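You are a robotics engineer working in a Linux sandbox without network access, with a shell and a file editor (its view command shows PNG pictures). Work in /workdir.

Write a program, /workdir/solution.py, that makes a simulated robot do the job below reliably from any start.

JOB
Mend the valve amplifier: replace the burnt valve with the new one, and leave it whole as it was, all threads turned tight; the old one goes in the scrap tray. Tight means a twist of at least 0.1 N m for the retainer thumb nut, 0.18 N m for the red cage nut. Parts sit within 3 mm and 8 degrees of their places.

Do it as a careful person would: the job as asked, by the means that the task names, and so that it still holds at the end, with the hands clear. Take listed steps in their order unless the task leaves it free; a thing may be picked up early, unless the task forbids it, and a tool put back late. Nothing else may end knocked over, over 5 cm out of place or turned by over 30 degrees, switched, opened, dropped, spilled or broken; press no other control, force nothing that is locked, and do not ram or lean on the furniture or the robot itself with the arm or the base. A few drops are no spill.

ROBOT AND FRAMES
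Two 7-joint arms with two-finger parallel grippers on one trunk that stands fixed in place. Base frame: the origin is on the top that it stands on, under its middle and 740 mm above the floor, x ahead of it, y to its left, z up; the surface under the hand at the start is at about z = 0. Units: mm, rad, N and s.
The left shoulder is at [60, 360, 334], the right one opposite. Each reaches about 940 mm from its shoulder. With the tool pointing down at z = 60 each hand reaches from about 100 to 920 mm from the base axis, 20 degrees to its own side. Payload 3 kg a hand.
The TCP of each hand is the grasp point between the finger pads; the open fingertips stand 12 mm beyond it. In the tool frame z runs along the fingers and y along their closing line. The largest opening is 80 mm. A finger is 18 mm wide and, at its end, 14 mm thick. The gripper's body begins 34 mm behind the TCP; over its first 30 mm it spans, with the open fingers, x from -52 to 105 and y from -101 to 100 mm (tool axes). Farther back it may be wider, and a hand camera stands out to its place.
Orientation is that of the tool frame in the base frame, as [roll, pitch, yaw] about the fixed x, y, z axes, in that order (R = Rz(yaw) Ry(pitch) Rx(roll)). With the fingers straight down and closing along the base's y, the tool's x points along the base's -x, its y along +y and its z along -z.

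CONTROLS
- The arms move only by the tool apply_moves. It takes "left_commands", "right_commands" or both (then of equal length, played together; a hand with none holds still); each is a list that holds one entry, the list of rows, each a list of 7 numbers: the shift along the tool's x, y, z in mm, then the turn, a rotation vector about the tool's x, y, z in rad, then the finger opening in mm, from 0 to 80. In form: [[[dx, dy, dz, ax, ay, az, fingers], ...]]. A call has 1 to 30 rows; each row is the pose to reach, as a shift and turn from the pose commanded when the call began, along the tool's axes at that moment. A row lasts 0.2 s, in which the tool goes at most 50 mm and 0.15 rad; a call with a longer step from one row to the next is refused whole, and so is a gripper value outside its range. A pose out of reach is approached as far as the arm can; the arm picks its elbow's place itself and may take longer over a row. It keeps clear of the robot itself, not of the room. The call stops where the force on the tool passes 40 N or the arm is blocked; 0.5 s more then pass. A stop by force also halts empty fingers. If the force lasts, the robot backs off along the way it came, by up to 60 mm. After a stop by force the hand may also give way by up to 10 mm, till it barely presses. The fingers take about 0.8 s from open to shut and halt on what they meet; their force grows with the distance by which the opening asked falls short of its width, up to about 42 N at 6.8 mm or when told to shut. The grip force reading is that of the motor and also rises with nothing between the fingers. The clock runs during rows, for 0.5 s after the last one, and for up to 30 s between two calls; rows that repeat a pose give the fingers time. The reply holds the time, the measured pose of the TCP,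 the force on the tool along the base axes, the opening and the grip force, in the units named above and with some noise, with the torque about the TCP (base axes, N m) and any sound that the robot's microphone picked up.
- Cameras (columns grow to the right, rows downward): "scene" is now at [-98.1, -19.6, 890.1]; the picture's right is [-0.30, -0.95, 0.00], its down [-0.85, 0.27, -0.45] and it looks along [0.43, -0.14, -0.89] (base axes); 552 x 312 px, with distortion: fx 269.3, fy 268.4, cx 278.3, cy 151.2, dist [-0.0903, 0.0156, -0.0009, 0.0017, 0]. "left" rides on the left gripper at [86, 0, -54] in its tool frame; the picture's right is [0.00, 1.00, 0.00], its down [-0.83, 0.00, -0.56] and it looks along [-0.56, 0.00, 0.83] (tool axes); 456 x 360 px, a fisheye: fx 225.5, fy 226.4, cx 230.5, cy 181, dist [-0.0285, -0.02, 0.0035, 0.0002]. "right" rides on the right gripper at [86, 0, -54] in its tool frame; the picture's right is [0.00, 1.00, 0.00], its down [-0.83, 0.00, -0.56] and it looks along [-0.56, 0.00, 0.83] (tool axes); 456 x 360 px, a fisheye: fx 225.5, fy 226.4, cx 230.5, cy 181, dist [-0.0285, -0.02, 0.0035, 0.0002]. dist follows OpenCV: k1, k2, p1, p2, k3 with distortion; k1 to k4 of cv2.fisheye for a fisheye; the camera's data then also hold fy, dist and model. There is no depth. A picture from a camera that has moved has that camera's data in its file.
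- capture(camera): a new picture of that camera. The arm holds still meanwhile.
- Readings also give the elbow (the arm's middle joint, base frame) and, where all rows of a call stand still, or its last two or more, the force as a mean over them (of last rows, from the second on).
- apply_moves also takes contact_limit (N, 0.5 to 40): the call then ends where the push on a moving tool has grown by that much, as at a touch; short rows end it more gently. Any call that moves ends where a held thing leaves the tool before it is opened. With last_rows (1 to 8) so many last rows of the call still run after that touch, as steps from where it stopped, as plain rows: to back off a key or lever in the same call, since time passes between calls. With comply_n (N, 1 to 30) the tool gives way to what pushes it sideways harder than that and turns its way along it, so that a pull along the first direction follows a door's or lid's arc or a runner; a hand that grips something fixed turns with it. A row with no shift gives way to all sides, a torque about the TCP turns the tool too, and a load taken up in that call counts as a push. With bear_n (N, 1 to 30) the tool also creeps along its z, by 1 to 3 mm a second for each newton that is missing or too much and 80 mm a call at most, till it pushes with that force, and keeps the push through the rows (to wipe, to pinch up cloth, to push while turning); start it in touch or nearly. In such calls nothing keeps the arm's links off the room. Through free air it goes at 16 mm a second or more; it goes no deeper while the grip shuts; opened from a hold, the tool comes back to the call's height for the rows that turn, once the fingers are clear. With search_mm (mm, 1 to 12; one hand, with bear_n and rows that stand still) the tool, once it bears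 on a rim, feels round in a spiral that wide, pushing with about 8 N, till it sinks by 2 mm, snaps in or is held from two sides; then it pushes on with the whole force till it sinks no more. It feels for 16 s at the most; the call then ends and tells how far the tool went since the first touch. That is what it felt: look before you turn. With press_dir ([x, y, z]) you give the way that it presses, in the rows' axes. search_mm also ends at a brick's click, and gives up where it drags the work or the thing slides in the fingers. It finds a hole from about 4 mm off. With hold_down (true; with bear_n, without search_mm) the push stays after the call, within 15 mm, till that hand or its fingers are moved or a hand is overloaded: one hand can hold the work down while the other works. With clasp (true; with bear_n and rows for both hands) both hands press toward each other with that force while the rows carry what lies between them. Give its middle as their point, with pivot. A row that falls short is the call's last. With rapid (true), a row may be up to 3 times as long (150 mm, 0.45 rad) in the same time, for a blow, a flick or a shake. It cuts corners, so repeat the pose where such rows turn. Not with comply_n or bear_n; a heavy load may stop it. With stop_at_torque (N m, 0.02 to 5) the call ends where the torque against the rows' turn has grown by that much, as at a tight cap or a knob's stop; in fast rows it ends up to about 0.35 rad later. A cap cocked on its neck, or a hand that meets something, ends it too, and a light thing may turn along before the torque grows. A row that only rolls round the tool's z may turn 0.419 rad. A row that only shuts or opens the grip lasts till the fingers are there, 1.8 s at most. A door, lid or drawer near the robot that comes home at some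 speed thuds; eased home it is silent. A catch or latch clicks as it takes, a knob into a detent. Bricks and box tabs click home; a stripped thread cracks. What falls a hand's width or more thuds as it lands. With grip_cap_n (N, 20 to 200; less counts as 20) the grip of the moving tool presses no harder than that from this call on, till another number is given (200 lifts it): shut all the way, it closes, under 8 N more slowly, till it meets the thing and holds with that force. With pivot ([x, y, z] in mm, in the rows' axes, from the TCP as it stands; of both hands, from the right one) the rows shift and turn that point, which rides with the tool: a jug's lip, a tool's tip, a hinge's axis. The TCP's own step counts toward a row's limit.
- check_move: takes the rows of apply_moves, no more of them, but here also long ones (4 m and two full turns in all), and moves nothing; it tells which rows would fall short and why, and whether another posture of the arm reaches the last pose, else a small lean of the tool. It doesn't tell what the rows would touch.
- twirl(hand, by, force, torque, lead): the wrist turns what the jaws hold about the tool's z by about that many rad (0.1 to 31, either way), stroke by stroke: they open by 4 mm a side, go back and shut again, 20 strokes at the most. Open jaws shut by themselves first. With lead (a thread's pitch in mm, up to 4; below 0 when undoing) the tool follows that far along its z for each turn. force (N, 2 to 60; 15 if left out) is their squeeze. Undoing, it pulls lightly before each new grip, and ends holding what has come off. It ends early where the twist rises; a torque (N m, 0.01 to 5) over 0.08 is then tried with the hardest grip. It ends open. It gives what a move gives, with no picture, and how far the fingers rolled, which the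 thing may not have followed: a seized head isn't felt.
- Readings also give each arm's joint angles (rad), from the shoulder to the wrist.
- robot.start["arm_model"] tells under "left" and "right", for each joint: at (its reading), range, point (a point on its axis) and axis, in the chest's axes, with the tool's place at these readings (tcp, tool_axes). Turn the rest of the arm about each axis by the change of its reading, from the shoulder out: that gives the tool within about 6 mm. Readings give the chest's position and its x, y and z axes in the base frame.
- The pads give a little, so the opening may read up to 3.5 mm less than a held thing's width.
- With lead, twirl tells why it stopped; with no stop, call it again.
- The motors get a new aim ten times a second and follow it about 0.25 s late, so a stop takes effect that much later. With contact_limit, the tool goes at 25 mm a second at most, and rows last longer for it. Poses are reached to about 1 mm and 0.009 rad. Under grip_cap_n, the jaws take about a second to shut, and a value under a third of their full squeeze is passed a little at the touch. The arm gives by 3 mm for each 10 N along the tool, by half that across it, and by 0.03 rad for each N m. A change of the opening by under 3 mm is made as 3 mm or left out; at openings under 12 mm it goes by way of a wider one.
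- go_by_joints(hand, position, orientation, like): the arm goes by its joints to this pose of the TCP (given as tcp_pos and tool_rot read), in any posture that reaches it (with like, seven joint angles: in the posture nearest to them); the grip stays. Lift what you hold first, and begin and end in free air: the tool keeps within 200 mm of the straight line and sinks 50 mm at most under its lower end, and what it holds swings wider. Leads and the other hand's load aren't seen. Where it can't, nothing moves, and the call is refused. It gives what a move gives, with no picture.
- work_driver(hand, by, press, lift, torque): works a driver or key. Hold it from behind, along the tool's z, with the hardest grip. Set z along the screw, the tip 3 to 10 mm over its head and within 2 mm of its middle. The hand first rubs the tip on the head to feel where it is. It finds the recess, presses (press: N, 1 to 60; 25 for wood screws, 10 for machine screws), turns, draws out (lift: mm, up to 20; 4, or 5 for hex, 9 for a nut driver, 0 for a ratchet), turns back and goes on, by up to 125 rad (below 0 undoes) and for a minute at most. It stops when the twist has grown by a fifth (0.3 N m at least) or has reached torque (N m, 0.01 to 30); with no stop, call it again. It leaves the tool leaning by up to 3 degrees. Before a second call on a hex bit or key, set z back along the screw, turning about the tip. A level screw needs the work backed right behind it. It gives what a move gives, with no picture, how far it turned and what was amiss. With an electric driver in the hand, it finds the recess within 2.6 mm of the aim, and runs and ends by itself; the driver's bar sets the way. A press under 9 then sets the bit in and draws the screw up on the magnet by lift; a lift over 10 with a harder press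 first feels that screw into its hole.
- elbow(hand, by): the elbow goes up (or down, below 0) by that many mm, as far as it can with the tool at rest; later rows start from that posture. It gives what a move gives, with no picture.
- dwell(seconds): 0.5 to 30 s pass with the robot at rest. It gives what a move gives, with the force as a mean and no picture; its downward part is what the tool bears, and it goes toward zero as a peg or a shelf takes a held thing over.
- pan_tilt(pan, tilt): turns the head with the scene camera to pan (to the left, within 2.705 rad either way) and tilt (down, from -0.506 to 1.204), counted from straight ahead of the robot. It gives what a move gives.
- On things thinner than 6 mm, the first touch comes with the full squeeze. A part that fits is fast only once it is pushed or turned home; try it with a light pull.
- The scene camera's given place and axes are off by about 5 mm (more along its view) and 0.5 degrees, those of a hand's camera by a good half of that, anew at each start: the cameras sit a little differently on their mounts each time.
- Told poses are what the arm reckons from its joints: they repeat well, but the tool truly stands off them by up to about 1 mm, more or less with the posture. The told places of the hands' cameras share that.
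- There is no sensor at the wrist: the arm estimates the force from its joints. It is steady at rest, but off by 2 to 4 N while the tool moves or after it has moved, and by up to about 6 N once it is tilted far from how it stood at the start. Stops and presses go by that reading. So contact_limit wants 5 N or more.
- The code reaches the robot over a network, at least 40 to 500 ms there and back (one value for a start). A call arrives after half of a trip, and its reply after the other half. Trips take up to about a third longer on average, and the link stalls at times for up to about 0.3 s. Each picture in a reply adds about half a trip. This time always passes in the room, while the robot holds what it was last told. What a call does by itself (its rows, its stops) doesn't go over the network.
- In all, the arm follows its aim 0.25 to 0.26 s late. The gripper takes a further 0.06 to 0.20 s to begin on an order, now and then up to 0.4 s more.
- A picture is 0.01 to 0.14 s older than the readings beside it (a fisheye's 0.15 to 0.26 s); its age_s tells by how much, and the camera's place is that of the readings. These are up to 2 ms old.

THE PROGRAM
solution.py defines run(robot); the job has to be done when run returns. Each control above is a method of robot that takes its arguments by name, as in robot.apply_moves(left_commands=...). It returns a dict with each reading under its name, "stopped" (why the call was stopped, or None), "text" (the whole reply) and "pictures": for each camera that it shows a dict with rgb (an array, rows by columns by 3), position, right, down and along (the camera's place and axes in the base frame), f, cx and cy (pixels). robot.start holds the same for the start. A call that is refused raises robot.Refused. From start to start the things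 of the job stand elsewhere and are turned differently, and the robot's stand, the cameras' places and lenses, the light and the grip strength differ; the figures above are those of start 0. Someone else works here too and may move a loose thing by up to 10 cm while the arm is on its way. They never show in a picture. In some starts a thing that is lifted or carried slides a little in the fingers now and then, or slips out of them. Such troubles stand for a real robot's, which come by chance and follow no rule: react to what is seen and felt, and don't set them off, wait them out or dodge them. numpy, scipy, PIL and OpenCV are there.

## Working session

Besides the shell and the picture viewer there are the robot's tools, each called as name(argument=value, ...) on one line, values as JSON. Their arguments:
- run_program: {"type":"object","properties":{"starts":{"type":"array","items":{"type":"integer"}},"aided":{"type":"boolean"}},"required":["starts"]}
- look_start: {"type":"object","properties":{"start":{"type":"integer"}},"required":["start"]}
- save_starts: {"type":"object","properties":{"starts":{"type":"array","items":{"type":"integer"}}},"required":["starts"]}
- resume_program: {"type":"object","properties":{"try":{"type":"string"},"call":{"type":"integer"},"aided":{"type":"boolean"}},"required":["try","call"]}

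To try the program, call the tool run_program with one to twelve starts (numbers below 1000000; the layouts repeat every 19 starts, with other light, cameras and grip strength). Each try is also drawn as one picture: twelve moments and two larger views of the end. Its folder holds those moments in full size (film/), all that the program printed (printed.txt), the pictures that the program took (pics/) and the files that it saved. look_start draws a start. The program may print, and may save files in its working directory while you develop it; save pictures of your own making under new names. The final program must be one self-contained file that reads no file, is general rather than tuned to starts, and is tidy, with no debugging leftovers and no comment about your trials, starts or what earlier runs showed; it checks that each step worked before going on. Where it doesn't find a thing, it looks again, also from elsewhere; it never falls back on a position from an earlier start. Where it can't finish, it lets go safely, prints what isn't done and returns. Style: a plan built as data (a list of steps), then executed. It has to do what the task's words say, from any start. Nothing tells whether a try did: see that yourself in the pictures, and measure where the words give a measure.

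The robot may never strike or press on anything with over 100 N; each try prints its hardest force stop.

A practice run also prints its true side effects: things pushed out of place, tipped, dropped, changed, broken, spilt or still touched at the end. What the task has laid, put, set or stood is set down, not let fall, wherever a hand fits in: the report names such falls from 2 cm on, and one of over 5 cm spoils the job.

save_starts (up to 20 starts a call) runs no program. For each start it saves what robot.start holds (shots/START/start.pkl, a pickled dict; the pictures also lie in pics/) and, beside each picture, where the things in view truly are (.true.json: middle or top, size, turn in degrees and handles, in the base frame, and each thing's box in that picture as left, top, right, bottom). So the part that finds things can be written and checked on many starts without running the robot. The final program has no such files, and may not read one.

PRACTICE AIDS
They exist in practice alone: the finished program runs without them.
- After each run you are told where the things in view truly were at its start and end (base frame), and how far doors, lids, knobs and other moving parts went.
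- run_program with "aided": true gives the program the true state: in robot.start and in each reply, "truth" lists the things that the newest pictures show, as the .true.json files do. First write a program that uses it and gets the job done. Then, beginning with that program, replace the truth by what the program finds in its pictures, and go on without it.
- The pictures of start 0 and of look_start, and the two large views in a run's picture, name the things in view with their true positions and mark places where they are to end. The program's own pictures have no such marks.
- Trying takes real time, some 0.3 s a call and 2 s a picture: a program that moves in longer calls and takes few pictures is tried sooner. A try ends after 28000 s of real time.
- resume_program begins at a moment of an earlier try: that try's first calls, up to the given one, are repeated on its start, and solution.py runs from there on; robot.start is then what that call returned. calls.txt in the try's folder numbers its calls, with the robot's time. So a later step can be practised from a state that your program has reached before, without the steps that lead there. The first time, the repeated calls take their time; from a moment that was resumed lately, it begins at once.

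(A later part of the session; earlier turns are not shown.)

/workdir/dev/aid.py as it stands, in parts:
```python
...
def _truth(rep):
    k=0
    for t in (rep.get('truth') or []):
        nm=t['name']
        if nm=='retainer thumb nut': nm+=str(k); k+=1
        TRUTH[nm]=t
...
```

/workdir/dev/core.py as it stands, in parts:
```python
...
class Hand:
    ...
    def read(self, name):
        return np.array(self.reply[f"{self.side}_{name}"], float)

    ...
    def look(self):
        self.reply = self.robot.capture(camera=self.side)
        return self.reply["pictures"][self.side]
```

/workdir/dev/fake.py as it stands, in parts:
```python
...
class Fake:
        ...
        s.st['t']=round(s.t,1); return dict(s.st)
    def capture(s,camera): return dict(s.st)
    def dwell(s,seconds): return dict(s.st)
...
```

```bash
cd /workdir; cat dev/aid.py dev/e8.py; cat dev/mk.sh; cat dev/cam.py
```

```text
# ---- development only
import os as _os, pickle as _pickle, time as _time
_T0=_time.time()
START=int(_os.getcwd().split('start')[-1]) if 'start' in _os.getcwd() else -1
TRUTH={}
def _truth(rep):
    k=0
    for t in (rep.get('truth') or []):
        nm=t['name']
        if nm=='retainer thumb nut': nm+=str(k); k+=1
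        TRUTH[nm]=t
def tell(*names):
    print('   TRUE',[(k.replace('retainer thumb ',''),[int(c) for c in t['centre']],int(t['yaw']),t['tilt']) for k,t in TRUTH.items() if any(n in k for n in names)])
def show(h,tag=''):
    l=h.reply; s=h.side
    extra={k:v for k,v in l.items() if not k.startswith(('left','right','chest','head','text','truth','pictures','stopped','arm_','stops')) and k!='t'}
    print(tag,'t',l['t'],s[0],l[s+'_tcp_pos'],'d',np.round(h.pos-h.aim,1).tolist(),'yaw %.1f'%math.degrees(h.yaw),'F',l[s+'_force'],'Tz',l[s+'_wrist_torque'][2],'w',l[s+'_grip_width'],l[s+'_grasp_force'],(l['stopped'] or '')[:140],extra or '',flush=True)
def snap(h,name):
    TRUTH_before=dict(TRUTH); pic=h.look(); _truth(h.reply)
    _pickle.dump({'pic':pic,'truth':h.reply.get('truth'),'last':{k:v for k,v in h.reply.items() if k not in('pictures','truth')}},open(name+'.pkl','wb'))
    cv2.imwrite(name+'.png',pic['rgb'][:,:,::-1])
    return pic

def stroke(h,a_from,a_to,gap,dz=0.0,pull=0.0,drop=0.0,**kw):
    """open, go back to a_from, shut, turn to a_to; drop first lowers by that, dz shifts while open"""
    y=h.yaw; rows=[]
    if drop: rows.append([0,0,drop,0,0,0,h.opening])
    rows.append([0,0,drop,0,0,0,gap])
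    up=dz-drop
    if dz: rows.append([0,0,-up,0,0,0,gap])
    rows+=h.roll_rows(0,a_from-y,gap,up)
    rows.append(rows[-1][:6]+[0])
    rows+=h.roll_rows(a_from-y,a_to-y,0,up)
    if pull: rows.append([0,0,-up-pull,0,0,rows[-1][5],0])
    if len(rows)>30:
        k=[i for i,r in enumerate(rows) if r[6]==0 and i>1][0]
        h.play(rows[:k]); base=np.array(rows[k-1][:6]+[0]); return h.play([np.array(r)-base for r in rows[k:]],**kw)
    return h.play(rows,**kw)

def unscrew(h,P,lo,hi,gap,pitch,rise,name,cap):
    total=0; drop=0; h.opening=gap
    h.travel(P+[0,0,30],pointing_down(lo),215); h.place(P+[0,0,0]); show(h,name+' at'); snap(h,name+'_at')
    h.fingers(0,grip_cap_n=cap); show(h,'shut')
    for k in range(40):
        total+=hi-lo; pull=3.5 if total>4.0*2*math.pi else 0
        stroke(h,lo,hi,gap,dz=rise*(hi-lo)/2/math.pi if k else 0,pull=pull,drop=drop); drop=pull
        show(h,'%s %.2f'%(name,total/2/math.pi))
        if pull and h.pos[2]-h.aim[2]>-1.2: break
    snap(h,name+'_free'); tell(name[:3])
    return total

def set_down(h,spot,yaw,zt,name,gap,height=215):
    h.travel(level(spot,zt+40),pointing_down(yaw),height,step=35); snap(h,name+'_over'); show(h,name+' over')
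    h.place(level(spot,zt+4)); h.go(level(spot,zt-1.5),step=2.8); show(h,name+' down')
    p=h.pos; h.go(p+[0,0,0]); h.fingers(gap); h.go(p+[0,0,45],step=25); snap(h,name+'_parked')
    return p

def pick(h,p,yaw,gap,name,cap,height=215):
    h.opening=gap
    h.travel(p+[0,0,45],pointing_down(yaw),height); snap(h,name+'_look')
    h.place(p+[0,0,0.2]); h.fingers(0,grip_cap_n=cap); show(h,name+' got'); h.go(p+[0,0,40],step=15); snap(h,name+'_lifted')

def screw_on(h,P,zfree,lo,hi,gap,rise,name,total,off,cap):
    Q=level(P,zfree)
    h.travel(Q+[0,0,25],pointing_down(hi),215,step=35); h.place(Q+off+[0,0,14]); snap(h,name+'_above'); tell(name[:3]); show(h,'above')
    h.go(Q+off+[0,0,5],step=3); show(h,'half')
    h.go(Q+off+[0,0,-1.2],step=3); show(h,'on'); 
    if h.pos[2]-zfree>2:
        h.play([[0,0,0,0,0,0,0]]*3,bear_n=6,search_mm=4); show(h,'search')
    snap(h,name+'_on'); tell(name[:3])
    h.go(Q+[0,0,-1.2],step=3)
    h.roll_to(lo); show(h,'first'); done=hi-lo
    h.go(h.aim+[0,0,4.2]); show(h,'pulltest'); drop=3
    while done+hi-lo<total-2*math.pi*1.1:
        stroke(h,hi,lo,gap,dz=-rise*(hi-lo)/2/math.pi,drop=drop); drop=0; done+=hi-lo
    show(h,'%s run %.2f'%(name,done/2/math.pi)); snap(h,name+'_run'); tell(name[:3])
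    for k in range(8):
        h.fingers(gap); h.roll_to(hi); h.place(P); h.fingers(0,grip_cap_n=cap); show(h,'grip')
        y=h.yaw
        st=h.play(h.roll_rows(0,lo-hi,0,step=0.2),stop_at_torque=0.2); done+=y-h.yaw; show(h,'%s tight %.2f'%(name,done/2/math.pi))
        if st:
            snap(h,name+'_t'); tell(name[:3])
            for j in range(3):
                if h.yaw-0.1>lo: h.play(h.roll_rows(0,-0.1,0,step=0.05)); show(h,'more')
            snap(h,name+'_t2'); tell(name[:3])
            break
    h.fingers(gap); show(h,'open'); h.go(h.aim+[0,0,30])

def run(robot):
    _truth(robot.start); L=Hand(robot,'left'); R=Hand(robot,'right')
    N=level(TRUTH['red cage nut']['centre'],0)
    R.travel(vec(400,-450,400),pointing_down(0),400)
    L.travel(N+[0,0,330],pointing_down(0),380); snap(L,'s0')
    lo,hi=L.yaw_range(N)
    for i,(y,z,o) in enumerate([(hi,215,0),(rad(-45),260,25),(rad(-135),200,0),(lo,260,-30),(lo,200,0),(rad(-135),290,40),(rad(-45),200,0),(hi,290,0)][:5]):
        ax=pointing_down(y); L.roll_to(y); L.go(N+[0,0,z]+ax[:,0]*abs(o)+ax[:,1]*o,ax); L.play([[0,0,0,0,0,0,80]]); snap(L,f'cal{i}')
    E=[0,0.5,1.0,1.5,2.0,2.5][START%6]; off=E*heading(START*1.1); print('OFFSET',off)
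    spots={n:N+[dx,400,0] for n,dx in (('red',140),('nutA',200),('nutB',260),('ret',330))}
    P0=N+[0,0,175.5]
    t0=unscrew(L,P0,lo,hi,38,1.0,1.0,'red',30); zred=L.aim[2]-3.5
    L.go(L.aim+[0,0,20],step=5); snap(L,'red_up'); tell('red')
    pr=set_down(L,spots['red'],rad(-90),14.5,'red',40); tell('red')
    L.opening=70; L.travel(N+[0,0,215],pointing_down(rad(-90)),215); snap(L,'cage_look'); L.place(N+[0,0,147]); snap(L,'cage_at'); L.fingers(0,grip_cap_n=200); show(L,'cage'); snap(L,'cage_ref')
    L.go(N+[0,0,285],step=14); snap(L,'cage_up'); tell('cage'); show(L)
    pc=set_down(L,N+[270,562,0],0,95,'cage',75,285); tell('cage')
    V=N+[0,-65,0]; L.opening=80
    L.travel(V+[0,0,230],pointing_down(0),230); snap(L,'in0')
    L.go(V+[0,0,200],pointing_down(rad(-180))); snap(L,'in1')
    PA=N+[0,-96,157.7]; PB=N+[0,-34,157.7]
    loA,hiA=L.yaw_range(PA)
    tA=unscrew(L,PA,loA,hiA,26,0.8,0,'nutA',200); L.go(L.aim+[0,0,20],step=5); snap(L,'nutA_up'); tell('nut0','nut1')
    pA=set_down(L,spots['nutA'],rad(-90),15.5,'nutA',30); tell('nut0','nut1')
    loB,hiB=rad(-146),rad(-34)
    tB=unscrew(L,PB,loB,hiB,26,0.8,0,'nutB',200); L.go(L.aim+[0,0,20],step=5); snap(L,'nutB_up'); tell('nut0','nut1')
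    pB=set_down(L,spots['nutB'],rad(-90),15.5,'nutB',30); tell('nut0','nut1')
    L.opening=48; L.travel(V+[0,0,200],pointing_down(rad(-90)),215); snap(L,'ret_look'); L.place(V+[0,0,147.5]); L.fingers(0,grip_cap_n=30); show(L,'ret'); snap(L,'ret_ref')
    L.go(V+[0,0,185],step=5); snap(L,'ret_up'); tell('retainer')
    pT=set_down(L,spots['ret'],rad(-90),13.5,'ret',50); tell('valve retainer')
    L.opening=42; L.travel(V+[0,0,200],pointing_down(0),215); snap(L,'old0'); L.go(V+[0,0,185],pointing_down(rad(-45))); snap(L,'old1')
    L.place(V+[0,0,122]); show(L,'old at'); L.fingers(0,grip_cap_n=200); show(L,'old'); snap(L,'old_ref')
    for k in range(7): L.go(L.aim+[0,0,3]); show(L,'pull')
    L.go(V+[0,0,160],step=10); snap(L,'old_up'); tell('burnt')
    L.go(V+[0,0,250],step=20); L.go(V+[40,-45,250]); snap(L,'socket'); L.go(V+[0,0,250])
    dy=rad([0,4,8,12,-6,-10,-16,0][START%8]); print('YAW OFF',math.degrees(dy))
    L.go(V+off+[0,0,150],pointing_down(rad(-45)+dy),step=25); L.place(V+off+[0,0,143]); snap(L,'old_above'); tell('burnt')
    for k in range(9):
        L.go(L.aim+[0,0,-3]); show(L,'push')
        if L.read('force')[2]>22: break
    if L.pos[2]>124:
        L.go(L.pos); L.play([[0,0,0,0,0,0,0]]*3,bear_n=22,search_mm=4); show(L,'search')
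    snap(L,'old_in'); tell('burnt')
    if L.pos[2]>124:
        L.go(V+[0,0,150]); L.go(V+[0,0,150],pointing_down(rad(-45))); L.place(V+[0,0,143]); L.go(V+[0,0,116],step=3); show(L,'again')
    L.go(L.pos); L.fingers(42); L.go(V+[0,0,185],step=20); snap(L,'old_done'); tell('burnt')
    pick(L,pT,rad(-90),50,'ret',30); L.travel(V+[0,0,185],pointing_down(rad(-90)),215,step=35); L.place(V+off+[0,0,168]); snap(L,'ret_above'); tell('valve retainer')
    L.go(V+off+[0,0,146],step=3); show(L,'ret on')
    if L.pos[2]>150:
        L.go(L.pos); L.play([[0,0,0,0,0,0,0]]*3,bear_n=6,search_mm=4); show(L,'search')
    L.go(L.pos); L.fingers(48); L.go(V+[0,0,200],step=20); snap(L,'ret_done'); tell('valve retainer')
    pick(L,pA,rad(-90),30,'nutA',200); screw_on(L,PA,157.7,loA,hiA,26,0,'nutA',tA,off,25)
    pick(L,pB,rad(-90),30,'nutB',200); screw_on(L,PB,157.7,loB,hiB,26,0,'nutB',tB,off,25)
    pick(L,pc,0,75,'cage',200,230); L.travel(N+[0,0,285],pointing_down(rad(-90)),285,step=35); snap(L,'cage_above'); tell('valve cage')
    L.go(N+off+[0,0,175],step=20); L.place(N+off+[0,0,168]); snap(L,'cage_near'); tell('valve cage'); L.go(N+off+[0,0,145],step=3); show(L,'cage on')
    if L.pos[2]>149:
        L.go(L.pos); L.play([[0,0,0,0,0,0,0]]*3,bear_n=8,search_mm=4); show(L,'search')
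    L.go(L.pos); L.fingers(70); L.go(N+[0,0,215],step=30); snap(L,'cage_done'); tell('valve cage')
    pick(L,pr,rad(-90),40,'red',30); screw_on(L,P0,zred,lo,hi,38,1.0,'red',t0,off,25)
    L.go(N+[0,0,260]); snap(L,'end'); tell('valve','nut'); print('real',_time.time()-_T0)
#!/bin/bash
cd /workdir; cat "$@" > solution.py; python3 -m py_compile solution.py && echo ok
import numpy as np, cv2, pickle, math
from scipy.spatial.transform import Rotation as Rot
class View:
    def __init__(s,pic):
        s.rgb=pic['rgb']; s.p=np.array(pic['position'],float)
        R=np.array([pic['right'],pic['down'],pic['along']],float).T
        u,_,vt=np.linalg.svd(R); s.R=u@vt
        s.f=np.array([pic['f'],pic['fy']]); s.c=np.array([pic['cx'],pic['cy']]); s.k=np.array(pic['dist'],float); s.fish=pic['model']=='fisheye'
    def project(s,P):
        P=np.asarray(P,float); q=(P-s.p)@s.R
        if s.fish:
            r=np.hypot(q[...,0],q[...,1])+1e-9; th=np.arctan2(r,q[...,2]); t2=th*th; k=s.k
            return q[...,:2]*(th*(1+t2*(k[0]+t2*(k[1]+t2*(k[2]+t2*k[3]))))/r)[...,None]*s.f+s.c
        x=q[...,0]/q[...,2]; y=q[...,1]/q[...,2]; r2=x*x+y*y; k1,k2,p1,p2,k3=s.k
        g=1+r2*(k1+r2*(k2+r2*k3))
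        return np.stack([x*g+2*p1*x*y+p2*(r2+2*x*x), y*g+p1*(r2+2*y*y)+2*p2*x*y],-1)*s.f+s.c
    def ray(s,uv):
        m=(np.asarray(uv,float)-s.c)/s.f
        if s.fish:
            td=np.linalg.norm(m,axis=-1)+1e-12; th=td.copy(); k=s.k
            for _ in range(12):
                t2=th*th; th=td/(1+t2*(k[0]+t2*(k[1]+t2*(k[2]+t2*k[3]))))
            d=np.concatenate([m*(np.sin(th)/td)[...,None],np.cos(th)[...,None]],-1)
        else:
            K=np.eye(3); n=cv2.undistortPoints(m.reshape(-1,1,2),K,s.k).reshape(m.shape)
            d=np.concatenate([n,np.ones(n.shape[:-1]+(1,))],-1); d/=np.linalg.norm(d,axis=-1,keepdims=True)
        return d@s.R.T
    def at(s,uv,z):
        d=s.ray(uv); return s.p+d*((z-s.p[2])/d[...,2])[...,None]
    def plane(s,o,u,v,nu,nv,res):
        a=(np.arange(nu)-(nu-1)/2)*res; b=(np.arange(nv)-(nv-1)/2)*res
        P=np.asarray(o,float)+a[None,:,None]*np.asarray(u,float)+b[:,None,None]*np.asarray(v,float)
        uv=s.project(P).astype(np.float32)
        return cv2.remap(s.rgb,uv[...,0],uv[...,1],cv2.INTER_CUBIC)
def load(f):
    d=pickle.load(open(f,'rb')); v=View(d['pic']); v.d=d; return v
def tool(v,h):
    l=v.d['last']; return np.array(l[h+'_tcp_pos']),Rot.from_euler('xyz',l[h+'_tool_rot']).as_matrix()
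def gridded(im,res,cu=0,cv=0,step=10,su=1,sv=1):
    im=np.ascontiguousarray(im[:,:,::-1]); H,W=im.shape[:2]; ov=im.copy()
    for k in range(-100,100):
        u=int(round((k*step-cu)*su/res+(W-1)/2)); w=int(round((k*step-cv)*sv/res+(H-1)/2))
        if 0<=u<W: cv2.line(ov,(u,0),(u,H),(0,255,0),1); cv2.putText(im,str(k*step),(u+1,10),0,0.35,(0,255,255),1);cv2.putText(ov,str(k*step),(u+1,10),0,0.35,(0,255,255),1)
        if 0<=w<H: cv2.line(ov,(0,w),(W,w),(0,255,0),1); cv2.putText(im,str(k*step),(0,w-1),0,0.35,(0,255,255),1);cv2.putText(ov,str(k*step),(0,w-1),0,0.35,(0,255,255),1)
    return cv2.addWeighted(im,0.75,ov,0.25,0)
```

run_program(starts=[0,1,2,3,4,5,6,7,8,9], aided=true)

```text
start 0: the program crashed; ended at 5 s after 3 calls; force stops 0; side effects: none; picture: runs/010_start0/film.png
truly, at the start (base frame, mm): valve cage middle [304.0, -88.0, 107.0], turned -90.0 degrees; new valve middle [383.0, -320.0, 15.0], turned -158.0 degrees; red cage nut middle [304.0, -88.0, 170.0], turned -90.0 degrees; burnt valve middle [304.0, -153.0, 96.0], turned -90.0 degrees; scrap top [283.0, 161.0, 4.0], turned -114.0 degrees; leaflet middle [599.0, -154.0, 133.0], turned -87.0 degrees; valve amplifier middle [349.0, -90.0, 87.0], turned -90.0 degrees; red bar magnet middle [421.0, -433.0, 13.0], turned -90.0 degrees; valve holding block middle [316.0, -295.0, 11.0], turned -90.0 degrees; brass base plate middle [348.0, -485.0, 31.0], turned -90.0 degrees
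truly, at the end (base frame, mm): valve cage middle [304.0, -88.0, 107.0], turned -90.0 degrees; new valve middle [383.0, -320.0, 15.0], turned -158.0 degrees; red cage nut middle [304.0, -88.0, 170.0], turned -90.0 degrees; scrap top [283.0, 161.0, 4.0], turned -114.0 degrees; valve amplifier middle [349.0, -90.0, 87.0], turned -90.0 degrees; valve amplifier tone knob middle [253.0, -85.0, 32.0], turned to 0.0 degrees (shut 0.0, open 300.0); valve amplifier volume knob middle [253.0, -28.0, 32.0], turned to 0.0 degrees (shut 0.0, open 300.0); valve holding block middle [316.0, -295.0, 11.0], turned -90.0 degrees; leaflet middle [599.0, -154.0, 133.0], turned -87.0 degrees; brass base plate middle [348.0, -485.0, 31.0], turned -90.0 degrees; red bar magnet middle [421.0, -433.0, 13.0], turned -90.0 degrees; blue bar magnet middle [421.0, -537.0, 13.0], turned -90.0 degrees; cover board middle [331.0, -485.0, 8.0], turned -90.0 degrees; pickup cover middle [248.0, -485.0, 25.0], turned -90.0 degrees; scrap tray middle [283.0, 161.0, 15.0], turned -114.0 degrees
truly, parts that move: valve amplifier tone knob turns from 0 (shut) to 300 (open) degrees: 0 at the start, 0 to 0 on the way, 0 at the end; valve amplifier volume knob turns from 0 (shut) to 300 (open) degrees: 0 at the start, 0 to 0 on the way, 0 at the end
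Traceback (most recent call last):
  File "solution.py", line 296, in run
    ax=pointing_down(y); L.roll_to(y); L.go(N+[0,0,z]+ax[:,0]*abs(o)+ax[:,1]*o,ax); L.play([[0,0,0,0,0,0,80]]); snap(L,f'cal{i}')
                         ~~~~~~~~~^^^
  File "solution.py", line 195, in roll_to
    return self.play(self.roll_rows(0.0, yaw - self.yaw, self.opening))
                                               ^^^^^^^^
  File "solution.py", line 108, in yaw
    near = self.bearing(self.aim) + self.sign * self.read("joint angles")[6]
                                                ~~~~~~~~~^^^^^^^^^^^^^^^^
  File "solution.py", line 83, in read
    return np.array(self.reply[f"{self.side}_{name}"], float)
                    ~~~~~~~~~~^^^^^^^^^^^^^^^^^^^^^^^
KeyError: 'left_joint angles'

start 1: the program crashed; ended at 7 s after 3 calls; force stops 0; side effects: none; picture: runs/010_start1/film.png
truly, at the start (base frame, mm): valve cage middle [254.0, 112.0, 107.0], turned -90.0 degrees; new valve middle [226.0, -117.0, 15.0], turned 110.0 degrees; red cage nut middle [254.0, 112.0, 170.0], turned -90.0 degrees; burnt valve middle [254.0, 47.0, 96.0], turned -90.0 degrees; scrap top [265.0, 389.0, 4.0], turned -87.0 degrees; leaflet middle [517.0, 113.0, 133.0], turned -94.0 degrees; scrap tray middle [265.0, 389.0, 15.0], turned -87.0 degrees
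truly, at the end (base frame, mm): valve cage middle [254.0, 112.0, 107.0], turned -90.0 degrees; new valve middle [226.0, -117.0, 15.0], turned 110.0 degrees; red cage nut middle [254.0, 112.0, 170.0], turned -90.0 degrees; scrap top [265.0, 389.0, 4.0], turned -87.0 degrees; valve amplifier middle [299.0, 110.0, 87.0], turned -90.0 degrees; valve amplifier tone knob middle [203.0, 115.0, 32.0], turned to 0.0 degrees (shut 0.0, open 300.0); valve amplifier volume knob middle [203.0, 172.0, 32.0], turned to 0.0 degrees (shut 0.0, open 300.0); leaflet middle [517.0, 113.0, 133.0], turned -94.0 degrees; leaflet middle [570.0, -510.0, 133.0], turned -90.0 degrees; valve holding block middle [214.0, -70.0, 11.0], turned -68.0 degrees; blue bar magnet middle [371.0, -337.0, 13.0], turned -90.0 degrees; scrap tray middle [265.0, 389.0, 15.0], turned -87.0 degrees; brass base plate middle [298.0, -285.0, 31.0], turned -90.0 degrees; red bar magnet middle [371.0, -233.0, 13.0], turned -90.0 degrees; cover board middle [281.0, -285.0, 8.0], turned -90.0 degrees
truly, parts that move: valve amplifier tone knob turns from 0 (shut) to 300 (open) degrees: 0 at the start, 0 to 0 on the way, 0 at the end; valve amplifier volume knob turns from 0 (shut) to 300 (open) degrees: 0 at the start, 0 to 0 on the way, 0 at the end
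Traceback (most recent call last):
  File "solution.py", line 296, in run
    ax=pointing_down(y); L.roll_to(y); L.go(N+[0,0,z]+ax[:,0]*abs(o)+ax[:,1]*o,ax); L.play([[0,0,0,0,0,0,80]]); snap(L,f'cal{i}')
                         ~~~~~~~~~^^^
  File "solution.py", line 195, in roll_to
    return self.play(self.roll_rows(0.0, yaw - self.yaw, self.opening))
                                               ^^^^^^^^
  File "solution.py", line 108, in yaw
    near = self.bearing(self.aim) + self.sign * self.read("joint angles")[6]
                                                ~~~~~~~~~^^^^^^^^^^^^^^^^
  File "solution.py", line 83, in read
    return np.array(self.reply[f"{self.side}_{name}"], float)
                    ~~~~~~~~~~^^^^^^^^^^^^^^^^^^^^^^^
KeyError: 'left_joint angles'

start 2: the program crashed; ended at 6 s after 3 calls; force stops 0; side effects: none; picture: runs/010_start2/film.png
truly, at the start (base frame, mm): valve cage middle [304.0, 12.0, 107.0], turned -90.0 degrees; new valve middle [345.0, -251.0, 15.0], turned -83.0 degrees; red cage nut middle [304.0, 12.0, 170.0], turned -90.0 degrees; burnt valve middle [304.0, -53.0, 96.0], turned -90.0 degrees; scrap top [317.0, 248.0, 4.0], turned -89.0 degrees; leaflet middle [618.0, 119.0, 133.0], turned -91.0 degrees; red bar magnet middle [421.0, -333.0, 13.0], turned -90.0 degrees; valve amplifier middle [349.0, 10.0, 87.0], turned -90.0 degrees; scrap tray middle [317.0, 248.0, 15.0], turned -89.0 degrees; valve holding block middle [316.0, -195.0, 11.0], turned -90.0 degrees; brass base plate middle [348.0, -385.0, 31.0], turned -90.0 degrees; blue bar magnet middle [421.0, -437.0, 13.0], turned -90.0 degrees; cover board middle [331.0, -385.0, 8.0], turned -90.0 degrees
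truly, at the end (base frame, mm): valve cage middle [304.0, 12.0, 107.0], turned -90.0 degrees; new valve middle [345.0, -251.0, 15.0], turned -83.0 degrees; red cage nut middle [304.0, 12.0, 170.0], turned -90.0 degrees; scrap top [317.0, 248.0, 4.0], turned -89.0 degrees; valve amplifier middle [349.0, 10.0, 87.0], turned -90.0 degrees; valve amplifier tone knob middle [253.0, 15.0, 32.0], turned to 0.0 degrees (shut 0.0, open 300.0); valve amplifier volume knob middle [253.0, 72.0, 32.0], turned to 0.0 degrees (shut 0.0, open 300.0); valve holding block middle [316.0, -195.0, 11.0], turned -90.0 degrees; blue bar magnet middle [421.0, -437.0, 13.0], turned -90.0 degrees; brass base plate middle [348.0, -385.0, 31.0], turned -90.0 degrees; scrap tray middle [317.0, 248.0, 15.0], turned -89.0 degrees; red bar magnet middle [421.0, -333.0, 13.0], turned -90.0 degrees; cover board middle [331.0, -385.0, 8.0], turned -90.0 degrees; pickup cover middle [248.0, -385.0, 25.0], turned -90.0 degrees; leaflet middle [618.0, 119.0, 133.0], turned -91.0 degrees; leaflet middle [620.0, -610.0, 133.0], turned -90.0 degrees
truly, parts that move: valve amplifier tone knob turns from 0 (shut) to 300 (open) degrees: 0 at the start, 0 to 0 on the way, 0 at the end; valve amplifier volume knob turns from 0 (shut) to 300 (open) degrees: 0 at the start, 0 to 0 on the way, 0 at the end
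Traceback (most recent call last):
  File "solution.py", line 296, in run
    ax=pointing_down(y); L.roll_to(y); L.go(N+[0,0,z]+ax[:,0]*abs(o)+ax[:,1]*o,ax); L.play([[0,0,0,0,0,0,80]]); snap(L,f'cal{i}')
                         ~~~~~~~~~^^^
  File "solution.py", line 195, in roll_to
    return self.play(self.roll_rows(0.0, yaw - self.yaw, self.opening))
                                               ^^^^^^^^
  File "solution.py", line 108, in yaw
    near = self.bearing(self.aim) + self.sign * self.read("joint angles")[6]
                                                ~~~~~~~~~^^^^^^^^^^^^^^^^
  File "solution.py", line 83, in read
    return np.array(self.reply[f"{self.side}_{name}"], float)
                    ~~~~~~~~~~^^^^^^^^^^^^^^^^^^^^^^^
KeyError: 'left_joint angles'

start 3: the program crashed; ended at 6 s after 3 calls; force stops 0; side effects: none; picture: runs/010_start3/film.png
truly, at the start (base frame, mm): valve cage middle [304.0, -88.0, 107.0], turned -90.0 degrees; new valve middle [205.0, -142.0, 15.0], turned -129.0 degrees; red cage nut middle [304.0, -88.0, 170.0], turned -90.0 degrees; scrap top [354.0, 178.0, 4.0], turned -90.0 degrees; leaflet middle [586.0, -97.0, 133.0], turned -99.0 degrees; red bar magnet middle [421.0, -433.0, 13.0], turned -90.0 degrees; valve holding block middle [316.0, -295.0, 11.0], turned -90.0 degrees; brass base plate middle [348.0, -485.0, 31.0], turned -90.0 degrees; blue bar magnet middle [421.0, -537.0, 13.0], turned -90.0 degrees; cover board middle [331.0, -485.0, 8.0], turned -90.0 degrees; pickup cover middle [248.0, -485.0, 25.0], turned -90.0 degrees; valve amplifier middle [349.0, -90.0, 87.0], turned -90.0 degrees
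truly, at the end (base frame, mm): valve cage middle [304.0, -88.0, 107.0], turned -90.0 degrees; new valve middle [205.0, -142.0, 15.0], turned -129.0 degrees; red cage nut middle [304.0, -88.0, 170.0], turned -90.0 degrees; scrap top [354.0, 178.0, 4.0], turned -90.0 degrees; valve amplifier middle [349.0, -90.0, 87.0], turned -90.0 degrees; valve amplifier tone knob middle [253.0, -85.0, 32.0], turned to 0.0 degrees (shut 0.0, open 300.0); valve amplifier volume knob middle [253.0, -28.0, 32.0], turned to 0.0 degrees (shut 0.0, open 300.0); leaflet middle [586.0, -97.0, 133.0], turned -99.0 degrees; valve holding block middle [316.0, -295.0, 11.0], turned -90.0 degrees; brass base plate middle [348.0, -485.0, 31.0], turned -90.0 degrees; red bar magnet middle [421.0, -433.0, 13.0], turned -90.0 degrees; blue bar magnet middle [421.0, -537.0, 13.0], turned -90.0 degrees; cover board middle [331.0, -485.0, 8.0], turned -90.0 degrees; pickup cover middle [248.0, -485.0, 25.0], turned -90.0 degrees; scrap tray middle [354.0, 178.0, 15.0], turned -90.0 degrees
truly, parts that move: valve amplifier tone knob turns from 0 (shut) to 300 (open) degrees: 0 at the start, 0 to 0 on the way, 0 at the end; valve amplifier volume knob turns from 0 (shut) to 300 (open) degrees: 0 at the start, 0 to 0 on the way, 0 at the end
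Traceback (most recent call last):
  File "solution.py", line 296, in run
    ax=pointing_down(y); L.roll_to(y); L.go(N+[0,0,z]+ax[:,0]*abs(o)+ax[:,1]*o,ax); L.play([[0,0,0,0,0,0,80]]); snap(L,f'cal{i}')
                         ~~~~~~~~~^^^
  File "solution.py", line 195, in roll_to
    return self.play(self.roll_rows(0.0, yaw - self.yaw, self.opening))
                                               ^^^^^^^^
  File "solution.py", line 108, in yaw
    near = self.bearing(self.aim) + self.sign * self.read("joint angles")[6]
                                                ~~~~~~~~~^^^^^^^^^^^^^^^^
  File "solution.py", line 83, in read
    return np.array(self.reply[f"{self.side}_{name}"], float)
                    ~~~~~~~~~~^^^^^^^^^^^^^^^^^^^^^^^
KeyError: 'left_joint angles'

start 4: the program crashed; ended at 5 s after 3 calls; force stops 0; side effects: none; picture: runs/010_start4/film.png
truly, at the start (base frame, mm): valve cage middle [304.0, -38.0, 107.0], turned -90.0 degrees; new valve middle [212.0, -113.0, 15.0], turned -80.0 degrees; red cage nut middle [304.0, -38.0, 170.0], turned -90.0 degrees; burnt valve middle [304.0, -103.0, 96.0], turned -90.0 degrees; scrap top [359.0, 206.0, 4.0], turned -100.0 degrees; leaflet middle [590.0, 3.0, 133.0], turned -87.0 degrees; red bar magnet middle [421.0, -383.0, 13.0], turned -90.0 degrees; leaflet middle [620.0, -660.0, 133.0], turned -90.0 degrees; blue bar magnet middle [421.0, -487.0, 13.0], turned -90.0 degrees; brass base plate middle [348.0, -435.0, 31.0], turned -90.0 degrees
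truly, at the end (base frame, mm): valve cage middle [304.0, -38.0, 107.0], turned -90.0 degrees; new valve middle [212.0, -113.0, 15.0], turned -80.0 degrees; red cage nut middle [304.0, -38.0, 170.0], turned -90.0 degrees; scrap top [359.0, 206.0, 4.0], turned -100.0 degrees; valve amplifier middle [349.0, -40.0, 87.0], turned -90.0 degrees; valve amplifier tone knob middle [253.0, -35.0, 32.0], turned to 0.0 degrees (shut 0.0, open 300.0); valve amplifier volume knob middle [253.0, 22.0, 32.0], turned to 0.0 degrees (shut 0.0, open 300.0); leaflet middle [590.0, 3.0, 133.0], turned -87.0 degrees; valve holding block middle [316.0, -245.0, 11.0], turned -90.0 degrees; brass base plate middle [348.0, -435.0, 31.0], turned -90.0 degrees; blue bar magnet middle [421.0, -487.0, 13.0], turned -90.0 degrees; red bar magnet middle [421.0, -383.0, 13.0], turned -90.0 degrees; cover board middle [331.0, -435.0, 8.0], turned -90.0 degrees; pickup cover middle [248.0, -435.0, 25.0], turned -90.0 degrees; scrap tray middle [359.0, 206.0, 15.0], turned -100.0 degrees; leaflet middle [620.0, -660.0, 133.0], turned -90.0 degrees
truly, parts that move: valve amplifier tone knob turns from 0 (shut) to 300 (open) degrees: 0 at the start, 0 to 0 on the way, 0 at the end; valve amplifier volume knob turns from 0 (shut) to 300 (open) degrees: 0 at the start, 0 to 0 on the way, 0 at the end
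Traceback (most recent call last):
  File "solution.py", line 296, in run
    ax=pointing_down(y); L.roll_to(y); L.go(N+[0,0,z]+ax[:,0]*abs(o)+ax[:,1]*o,ax); L.play([[0,0,0,0,0,0,80]]); snap(L,f'cal{i}')
                         ~~~~~~~~~^^^
  File "solution.py", line 195, in roll_to
    return self.play(self.roll_rows(0.0, yaw - self.yaw, self.opening))
                                               ^^^^^^^^
  File "solution.py", line 108, in yaw
    near = self.bearing(self.aim) + self.sign * self.read("joint angles")[6]
                                                ~~~~~~~~~^^^^^^^^^^^^^^^^
  File "solution.py", line 83, in read
    return np.array(self.reply[f"{self.side}_{name}"], float)
                    ~~~~~~~~~~^^^^^^^^^^^^^^^^^^^^^^^
KeyError: 'left_joint angles'

start 5: the program crashed; ended at 6 s after 3 calls; force stops 0; side effects: none; picture: runs/010_start5/film.png
truly, at the start (base frame, mm): valve cage middle [254.0, 12.0, 107.0], turned -90.0 degrees; new valve middle [230.0, -249.0, 15.0], turned 90.0 degrees; red cage nut middle [254.0, 12.0, 170.0], turned -90.0 degrees; burnt valve middle [254.0, -53.0, 96.0], turned -90.0 degrees; scrap top [309.0, 267.0, 4.0], turned -55.0 degrees; leaflet middle [515.0, -13.0, 133.0], turned -90.0 degrees; valve amplifier middle [299.0, 10.0, 87.0], turned -90.0 degrees; scrap tray middle [309.0, 267.0, 15.0], turned -55.0 degrees
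truly, at the end (base frame, mm): valve cage middle [254.0, 12.0, 107.0], turned -90.0 degrees; new valve middle [230.0, -249.0, 15.0], turned 90.0 degrees; red cage nut middle [254.0, 12.0, 170.0], turned -90.0 degrees; scrap top [309.0, 267.0, 4.0], turned -55.0 degrees; valve amplifier middle [299.0, 10.0, 87.0], turned -90.0 degrees; valve amplifier tone knob middle [203.0, 15.0, 32.0], turned to 0.0 degrees (shut 0.0, open 300.0); valve amplifier volume knob middle [203.0, 72.0, 32.0], turned to 0.0 degrees (shut 0.0, open 300.0); leaflet middle [515.0, -13.0, 133.0], turned -90.0 degrees; valve holding block middle [266.0, -195.0, 11.0], turned -90.0 degrees; blue bar magnet middle [371.0, -437.0, 13.0], turned -90.0 degrees; leaflet middle [570.0, -610.0, 133.0], turned -90.0 degrees; brass base plate middle [298.0, -385.0, 31.0], turned -90.0 degrees; red bar magnet middle [371.0, -333.0, 13.0], turned -90.0 degrees; scrap tray middle [309.0, 267.0, 15.0], turned -55.0 degrees; cover board middle [281.0, -385.0, 8.0], turned -90.0 degrees; pickup cover middle [198.0, -385.0, 25.0], turned -90.0 degrees
truly, parts that move: valve amplifier tone knob turns from 0 (shut) to 300 (open) degrees: 0 at the start, 0 to 0 on the way, 0 at the end; valve amplifier volume knob turns from 0 (shut) to 300 (open) degrees: 0 at the start, 0 to 0 on the way, 0 at the end
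Traceback (most recent call last):
  File "solution.py", line 296, in run
    ax=pointing_down(y); L.roll_to(y); L.go(N+[0,0,z]+ax[:,0]*abs(o)+ax[:,1]*o,ax); L.play([[0,0,0,0,0,0,80]]); snap(L,f'cal{i}')
                         ~~~~~~~~~^^^
  File "solution.py", line 195, in roll_to
    return self.play(self.roll_rows(0.0, yaw - self.yaw, self.opening))
                                               ^^^^^^^^
  File "solution.py", line 108, in yaw
    near = self.bearing(self.aim) + self.sign * self.read("joint angles")[6]
                                                ~~~~~~~~~^^^^^^^^^^^^^^^^
  File "solution.py", line 83, in read
    return np.array(self.reply[f"{self.side}_{name}"], float)
                    ~~~~~~~~~~^^^^^^^^^^^^^^^^^^^^^^^
KeyError: 'left_joint angles'

start 6: the program crashed; ended at 5 s after 3 calls; force stops 0; side effects: none; picture: runs/010_start6/film.png
truly, at the start (base frame, mm): valve cage middle [304.0, -38.0, 107.0], turned -90.0 degrees; new valve middle [314.0, -214.0, 15.0], turned 170.0 degrees; red cage nut middle [304.0, -38.0, 170.0], turned -90.0 degrees; burnt valve middle [304.0, -103.0, 96.0], turned -90.0 degrees; scrap top [361.0, 220.0, 4.0], turned -112.0 degrees; leaflet middle [580.0, -108.0, 133.0], turned -86.0 degrees; valve amplifier middle [349.0, -40.0, 87.0], turned -90.0 degrees; red bar magnet middle [421.0, -383.0, 13.0], turned -90.0 degrees; blue bar magnet middle [421.0, -487.0, 13.0], turned -90.0 degrees; leaflet middle [620.0, -660.0, 133.0], turned -90.0 degrees; scrap tray middle [361.0, 220.0, 15.0], turned -112.0 degrees; brass base plate middle [348.0, -435.0, 31.0], turned -90.0 degrees
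truly, at the end (base frame, mm): valve cage middle [304.0, -38.0, 107.0], turned -90.0 degrees; new valve middle [314.0, -214.0, 15.0], turned 170.0 degrees; red cage nut middle [304.0, -38.0, 170.0], turned -90.0 degrees; scrap top [361.0, 220.0, 4.0], turned -112.0 degrees; valve amplifier middle [349.0, -40.0, 87.0], turned -90.0 degrees; valve amplifier tone knob middle [253.0, -35.0, 32.0], turned to 0.0 degrees (shut 0.0, open 300.0); valve amplifier volume knob middle [253.0, 22.0, 32.0], turned to 0.0 degrees (shut 0.0, open 300.0); leaflet middle [580.0, -108.0, 133.0], turned -86.0 degrees; brass base plate middle [348.0, -435.0, 31.0], turned -90.0 degrees; blue bar magnet middle [421.0, -487.0, 13.0], turned -90.0 degrees; red bar magnet middle [421.0, -383.0, 13.0], turned -90.0 degrees; cover board middle [331.0, -435.0, 8.0], turned -90.0 degrees; pickup cover middle [248.0, -435.0, 25.0], turned -90.0 degrees; valve holding block middle [325.0, -289.0, 11.0], turned -93.0 degrees; scrap tray middle [361.0, 220.0, 15.0], turned -112.0 degrees; leaflet middle [620.0, -660.0, 133.0], turned -90.0 degrees
truly, parts that move: valve amplifier tone knob turns from 0 (shut) to 300 (open) degrees: 0 at the start, 0 to 0 on the way, 0 at the end; valve amplifier volume knob turns from 0 (shut) to 300 (open) degrees: 0 at the start, 0 to 0 on the way, 0 at the end
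Traceback (most recent call last):
  File "solution.py", line 296, in run
    ax=pointing_down(y); L.roll_to(y); L.go(N+[0,0,z]+ax[:,0]*abs(o)+ax[:,1]*o,ax); L.play([[0,0,0,0,0,0,80]]); snap(L,f'cal{i}')
                         ~~~~~~~~~^^^
  File "solution.py", line 195, in roll_to
    return self.play(self.roll_rows(0.0, yaw - self.yaw, self.opening))
                                               ^^^^^^^^
  File "solution.py", line 108, in yaw
    near = self.bearing(self.aim) + self.sign * self.read("joint angles")[6]
                                                ~~~~~~~~~^^^^^^^^^^^^^^^^
  File "solution.py", line 83, in read
    return np.array(self.reply[f"{self.side}_{name}"], float)
                    ~~~~~~~~~~^^^^^^^^^^^^^^^^^^^^^^^
KeyError: 'left_joint angles'

start 7: the program crashed; ended at 5 s after 3 calls; force stops 0; side effects: none; picture: runs/010_start7/film.png
truly, at the start (base frame, mm): valve cage middle [254.0, -38.0, 107.0], turned -90.0 degrees; new valve middle [414.0, -234.0, 15.0], turned 7.0 degrees; red cage nut middle [254.0, -38.0, 170.0], turned -90.0 degrees; burnt valve middle [254.0, -103.0, 96.0], turned -90.0 degrees; scrap top [232.0, 230.0, 4.0], turned -91.0 degrees; red bar magnet middle [371.0, -383.0, 13.0], turned -90.0 degrees; leaflet middle [561.0, 2.0, 133.0], turned -93.0 degrees; valve holding block middle [353.0, -245.0, 11.0], turned -99.0 degrees; blue bar magnet middle [371.0, -487.0, 13.0], turned -90.0 degrees; brass base plate middle [298.0, -435.0, 31.0], turned -90.0 degrees; cover board middle [281.0, -435.0, 8.0], turned -90.0 degrees; pickup cover middle [198.0, -435.0, 25.0], turned -90.0 degrees; leaflet middle [570.0, -660.0, 133.0], turned -90.0 degrees; valve amplifier middle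 [299.0, -40.0, 87.0], turned -90.0 degrees
truly, at the end (base frame, mm): valve cage middle [254.0, -38.0, 107.0], turned -90.0 degrees; new valve middle [414.0, -234.0, 15.0], turned 7.0 degrees; red cage nut middle [254.0, -38.0, 170.0], turned -90.0 degrees; scrap top [232.0, 230.0, 4.0], turned -91.0 degrees; valve amplifier middle [299.0, -40.0, 87.0], turned -90.0 degrees; valve amplifier tone knob middle [203.0, -35.0, 32.0], turned to 0.0 degrees (shut 0.0, open 300.0); valve amplifier volume knob middle [203.0, 22.0, 32.0], turned to 0.0 degrees (shut 0.0, open 300.0); blue bar magnet middle [371.0, -487.0, 13.0], turned -90.0 degrees; leaflet middle [561.0, 2.0, 133.0], turned -93.0 degrees; red bar magnet middle [371.0, -383.0, 13.0], turned -90.0 degrees; valve holding block middle [353.0, -245.0, 11.0], turned -99.0 degrees; brass base plate middle [298.0, -435.0, 31.0], turned -90.0 degrees; cover board middle [281.0, -435.0, 8.0], turned -90.0 degrees; leaflet middle [570.0, -660.0, 133.0], turned -90.0 degrees; scrap tray middle [232.0, 230.0, 15.0], turned -91.0 degrees; pickup cover middle [198.0, -435.0, 25.0], turned -90.0 degrees
truly, parts that move: valve amplifier tone knob turns from 0 (shut) to 300 (open) degrees: 0 at the start, 0 to 0 on the way, 0 at the end; valve amplifier volume knob turns from 0 (shut) to 300 (open) degrees: 0 at the start, 0 to 0 on the way, 0 at the end
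Traceback (most recent call last):
  File "solution.py", line 296, in run
    ax=pointing_down(y); L.roll_to(y); L.go(N+[0,0,z]+ax[:,0]*abs(o)+ax[:,1]*o,ax); L.play([[0,0,0,0,0,0,80]]); snap(L,f'cal{i}')
                         ~~~~~~~~~^^^
  File "solution.py", line 195, in roll_to
    return self.play(self.roll_rows(0.0, yaw - self.yaw, self.opening))
                                               ^^^^^^^^
  File "solution.py", line 108, in yaw
    near = self.bearing(self.aim) + self.sign * self.read("joint angles")[6]
                                                ~~~~~~~~~^^^^^^^^^^^^^^^^
  File "solution.py", line 83, in read
    return np.array(self.reply[f"{self.side}_{name}"], float)
                    ~~~~~~~~~~^^^^^^^^^^^^^^^^^^^^^^^
KeyError: 'left_joint angles'

start 8: the program crashed; ended at 5 s after 3 calls; force stops 0; side effects: none; picture: runs/010_start8/film.png
truly, at the start (base frame, mm): valve cage middle [304.0, 62.0, 107.0], turned -90.0 degrees; new valve middle [213.0, -118.0, 15.0], turned 102.0 degrees; red cage nut middle [304.0, 62.0, 170.0], turned -90.0 degrees; burnt valve middle [304.0, -3.0, 96.0], turned -90.0 degrees; scrap top [328.0, 282.0, 4.0], turned -76.0 degrees; leaflet middle [613.0, 18.0, 133.0], turned -89.0 degrees; red bar magnet middle [421.0, -283.0, 13.0], turned -90.0 degrees; blue bar magnet middle [421.0, -387.0, 13.0], turned -90.0 degrees; brass base plate middle [348.0, -335.0, 31.0], turned -90.0 degrees; cover board middle [331.0, -335.0, 8.0], turned -90.0 degrees
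truly, at the end (base frame, mm): valve cage middle [304.0, 62.0, 107.0], turned -90.0 degrees; new valve middle [213.0, -118.0, 15.0], turned 102.0 degrees; red cage nut middle [304.0, 62.0, 170.0], turned -90.0 degrees; scrap top [328.0, 282.0, 4.0], turned -76.0 degrees; valve amplifier middle [349.0, 60.0, 87.0], turned -90.0 degrees; valve amplifier tone knob middle [253.0, 65.0, 32.0], turned to 0.0 degrees (shut 0.0, open 300.0); valve amplifier volume knob middle [253.0, 122.0, 32.0], turned to 0.0 degrees (shut 0.0, open 300.0); valve holding block middle [197.0, -70.0, 11.0], turned -93.0 degrees; scrap tray middle [328.0, 282.0, 15.0], turned -76.0 degrees; leaflet middle [613.0, 18.0, 133.0], turned -89.0 degrees; blue bar magnet middle [421.0, -387.0, 13.0], turned -90.0 degrees; leaflet middle [620.0, -560.0, 133.0], turned -90.0 degrees; brass base plate middle [348.0, -335.0, 31.0], turned -90.0 degrees; cover board middle [331.0, -335.0, 8.0], turned -90.0 degrees; pickup cover middle [248.0, -335.0, 25.0], turned -90.0 degrees; red bar magnet middle [421.0, -283.0, 13.0], turned -90.0 degrees
truly, parts that move: valve amplifier tone knob turns from 0 (shut) to 300 (open) degrees: 0 at the start, 0 to 0 on the way, 0 at the end; valve amplifier volume knob turns from 0 (shut) to 300 (open) degrees: 0 at the start, 0 to 0 on the way, 0 at the end
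Traceback (most recent call last):
  File "solution.py", line 296, in run
    ax=pointing_down(y); L.roll_to(y); L.go(N+[0,0,z]+ax[:,0]*abs(o)+ax[:,1]*o,ax); L.play([[0,0,0,0,0,0,80]]); snap(L,f'cal{i}')
                         ~~~~~~~~~^^^
  File "solution.py", line 195, in roll_to
    return self.play(self.roll_rows(0.0, yaw - self.yaw, self.opening))
                                               ^^^^^^^^
  File "solution.py", line 108, in yaw
    near = self.bearing(self.aim) + self.sign * self.read("joint angles")[6]
                                                ~~~~~~~~~^^^^^^^^^^^^^^^^
  File "solution.py", line 83, in read
    return np.array(self.reply[f"{self.side}_{name}"], float)
                    ~~~~~~~~~~^^^^^^^^^^^^^^^^^^^^^^^
KeyError: 'left_joint angles'

start 9: the program crashed; ended at 6 s after 3 calls; force stops 0; side effects: none; picture: runs/010_start9/film.png
truly, at the start (base frame, mm): valve cage middle [304.0, 12.0, 107.0], turned -90.0 degrees; new valve middle [374.0, -184.0, 15.0], turned 168.0 degrees; red cage nut middle [304.0, 12.0, 170.0], turned -90.0 degrees; burnt valve middle [304.0, -53.0, 96.0], turned -90.0 degrees; scrap top [334.0, 224.0, 4.0], turned -89.0 degrees; leaflet middle [579.0, -41.0, 133.0], turned -97.0 degrees; red bar magnet middle [421.0, -333.0, 13.0], turned -90.0 degrees; blue bar magnet middle [421.0, -437.0, 13.0], turned -90.0 degrees; valve holding block middle [316.0, -195.0, 11.0], turned -90.0 degrees; brass base plate middle [348.0, -385.0, 31.0], turned -90.0 degrees
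truly, at the end (base frame, mm): valve cage middle [304.0, 12.0, 107.0], turned -90.0 degrees; new valve middle [374.0, -184.0, 15.0], turned 168.0 degrees; red cage nut middle [304.0, 12.0, 170.0], turned -90.0 degrees; scrap top [334.0, 224.0, 4.0], turned -89.0 degrees; valve amplifier middle [348.0, 10.0, 87.0], turned -90.0 degrees; valve amplifier tone knob middle [253.0, 15.0, 32.0], turned to 0.0 degrees (shut 0.0, open 300.0); valve amplifier volume knob middle [253.0, 72.0, 32.0], turned to 0.0 degrees (shut 0.0, open 300.0); leaflet middle [579.0, -41.0, 133.0], turned -97.0 degrees; valve holding block middle [316.0, -195.0, 11.0], turned -90.0 degrees; scrap tray middle [334.0, 224.0, 15.0], turned -89.0 degrees; blue bar magnet middle [421.0, -437.0, 13.0], turned -90.0 degrees; brass base plate middle [348.0, -385.0, 31.0], turned -90.0 degrees; red bar magnet middle [421.0, -333.0, 13.0], turned -90.0 degrees; cover board middle [331.0, -385.0, 8.0], turned -90.0 degrees; pickup cover middle [248.0, -385.0, 25.0], turned -90.0 degrees; leaflet middle [620.0, -610.0, 133.0], turned -90.0 degrees
truly, parts that move: valve amplifier tone knob turns from 0 (shut) to 300 (open) degrees: 0 at the start, 0 to 0 on the way, 0 at the end; valve amplifier volume knob turns from 0 (shut) to 300 (open) degrees: 0 at the start, 0 to 0 on the way, 0 at the end
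Traceback (most recent call last):
  File "solution.py", line 296, in run
    ax=pointing_down(y); L.roll_to(y); L.go(N+[0,0,z]+ax[:,0]*abs(o)+ax[:,1]*o,ax); L.play([[0,0,0,0,0,0,80]]); snap(L,f'cal{i}')
                         ~~~~~~~~~^^^
  File "solution.py", line 195, in roll_to
    return self.play(self.roll_rows(0.0, yaw - self.yaw, self.opening))
                                               ^^^^^^^^
  File "solution.py", line 108, in yaw
    near = self.bearing(self.aim) + self.sign * self.read("joint angles")[6]
                                                ~~~~~~~~~^^^^^^^^^^^^^^^^
  File "solution.py", line 83, in read
    return np.array(self.reply[f"{self.side}_{name}"], float)
                    ~~~~~~~~~~^^^^^^^^^^^^^^^^^^^^^^^
KeyError: 'left_joint angles'
```

```bash
cd /workdir; python3 - <<'E'
s=open('dev/core.py').read()
s=s.replace('''        self.reply = self.robot.capture(camera=self.side)
        return self.reply["pictures"][self.side]''','''        self.shot = self.robot.capture(camera=self.side)
        return self.shot["pictures"][self.side]''')
open('dev/core.py','w').write(s)
s=open('dev/aid.py').read()
s=s.replace("_truth(h.reply)\n","_truth(h.shot)\n").replace("'truth':h.reply.get('truth')","'truth':h.shot.get('truth')").replace("if k not in('pictures','truth')","if k not in('pictures','truth','arm_model')")
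open('dev/aid.py','w').write(s)
s=open('dev/fake.py').read()
s=s.replace("def capture(s,camera): return dict(s.st)","def capture(s,camera): return {k:s.st[k] for k in ('pictures','truth','stopped')}")
open('dev/fake.py','w').write(s)
E
dev/mk.sh dev/core.py dev/aid.py dev/e8.py; python3 dev/fake.py 0 | tail -3
```

```text
ok
open t 736.2 l [304.0, -88.0, 175.5] d [0.0, 0.0, 0.0] yaw -247.4 F [0.0, 0.0, 0.0] Tz 0.0 w 38.0 0.0  
   TRUE [('valve cage', [304, -88, 107], -90, 0), ('new valve', [383, -320, 15], -158, 93), ('red cage nut', [304, -88, 170], -90, 0), ('burnt valve', [304, -153, 96], -90, 0), ('valve amplifier', [349, -90, 87], -90, 0), ('valve holding block', [316, -295, 11], -90, 0)]
real 0.8722450733184814
```

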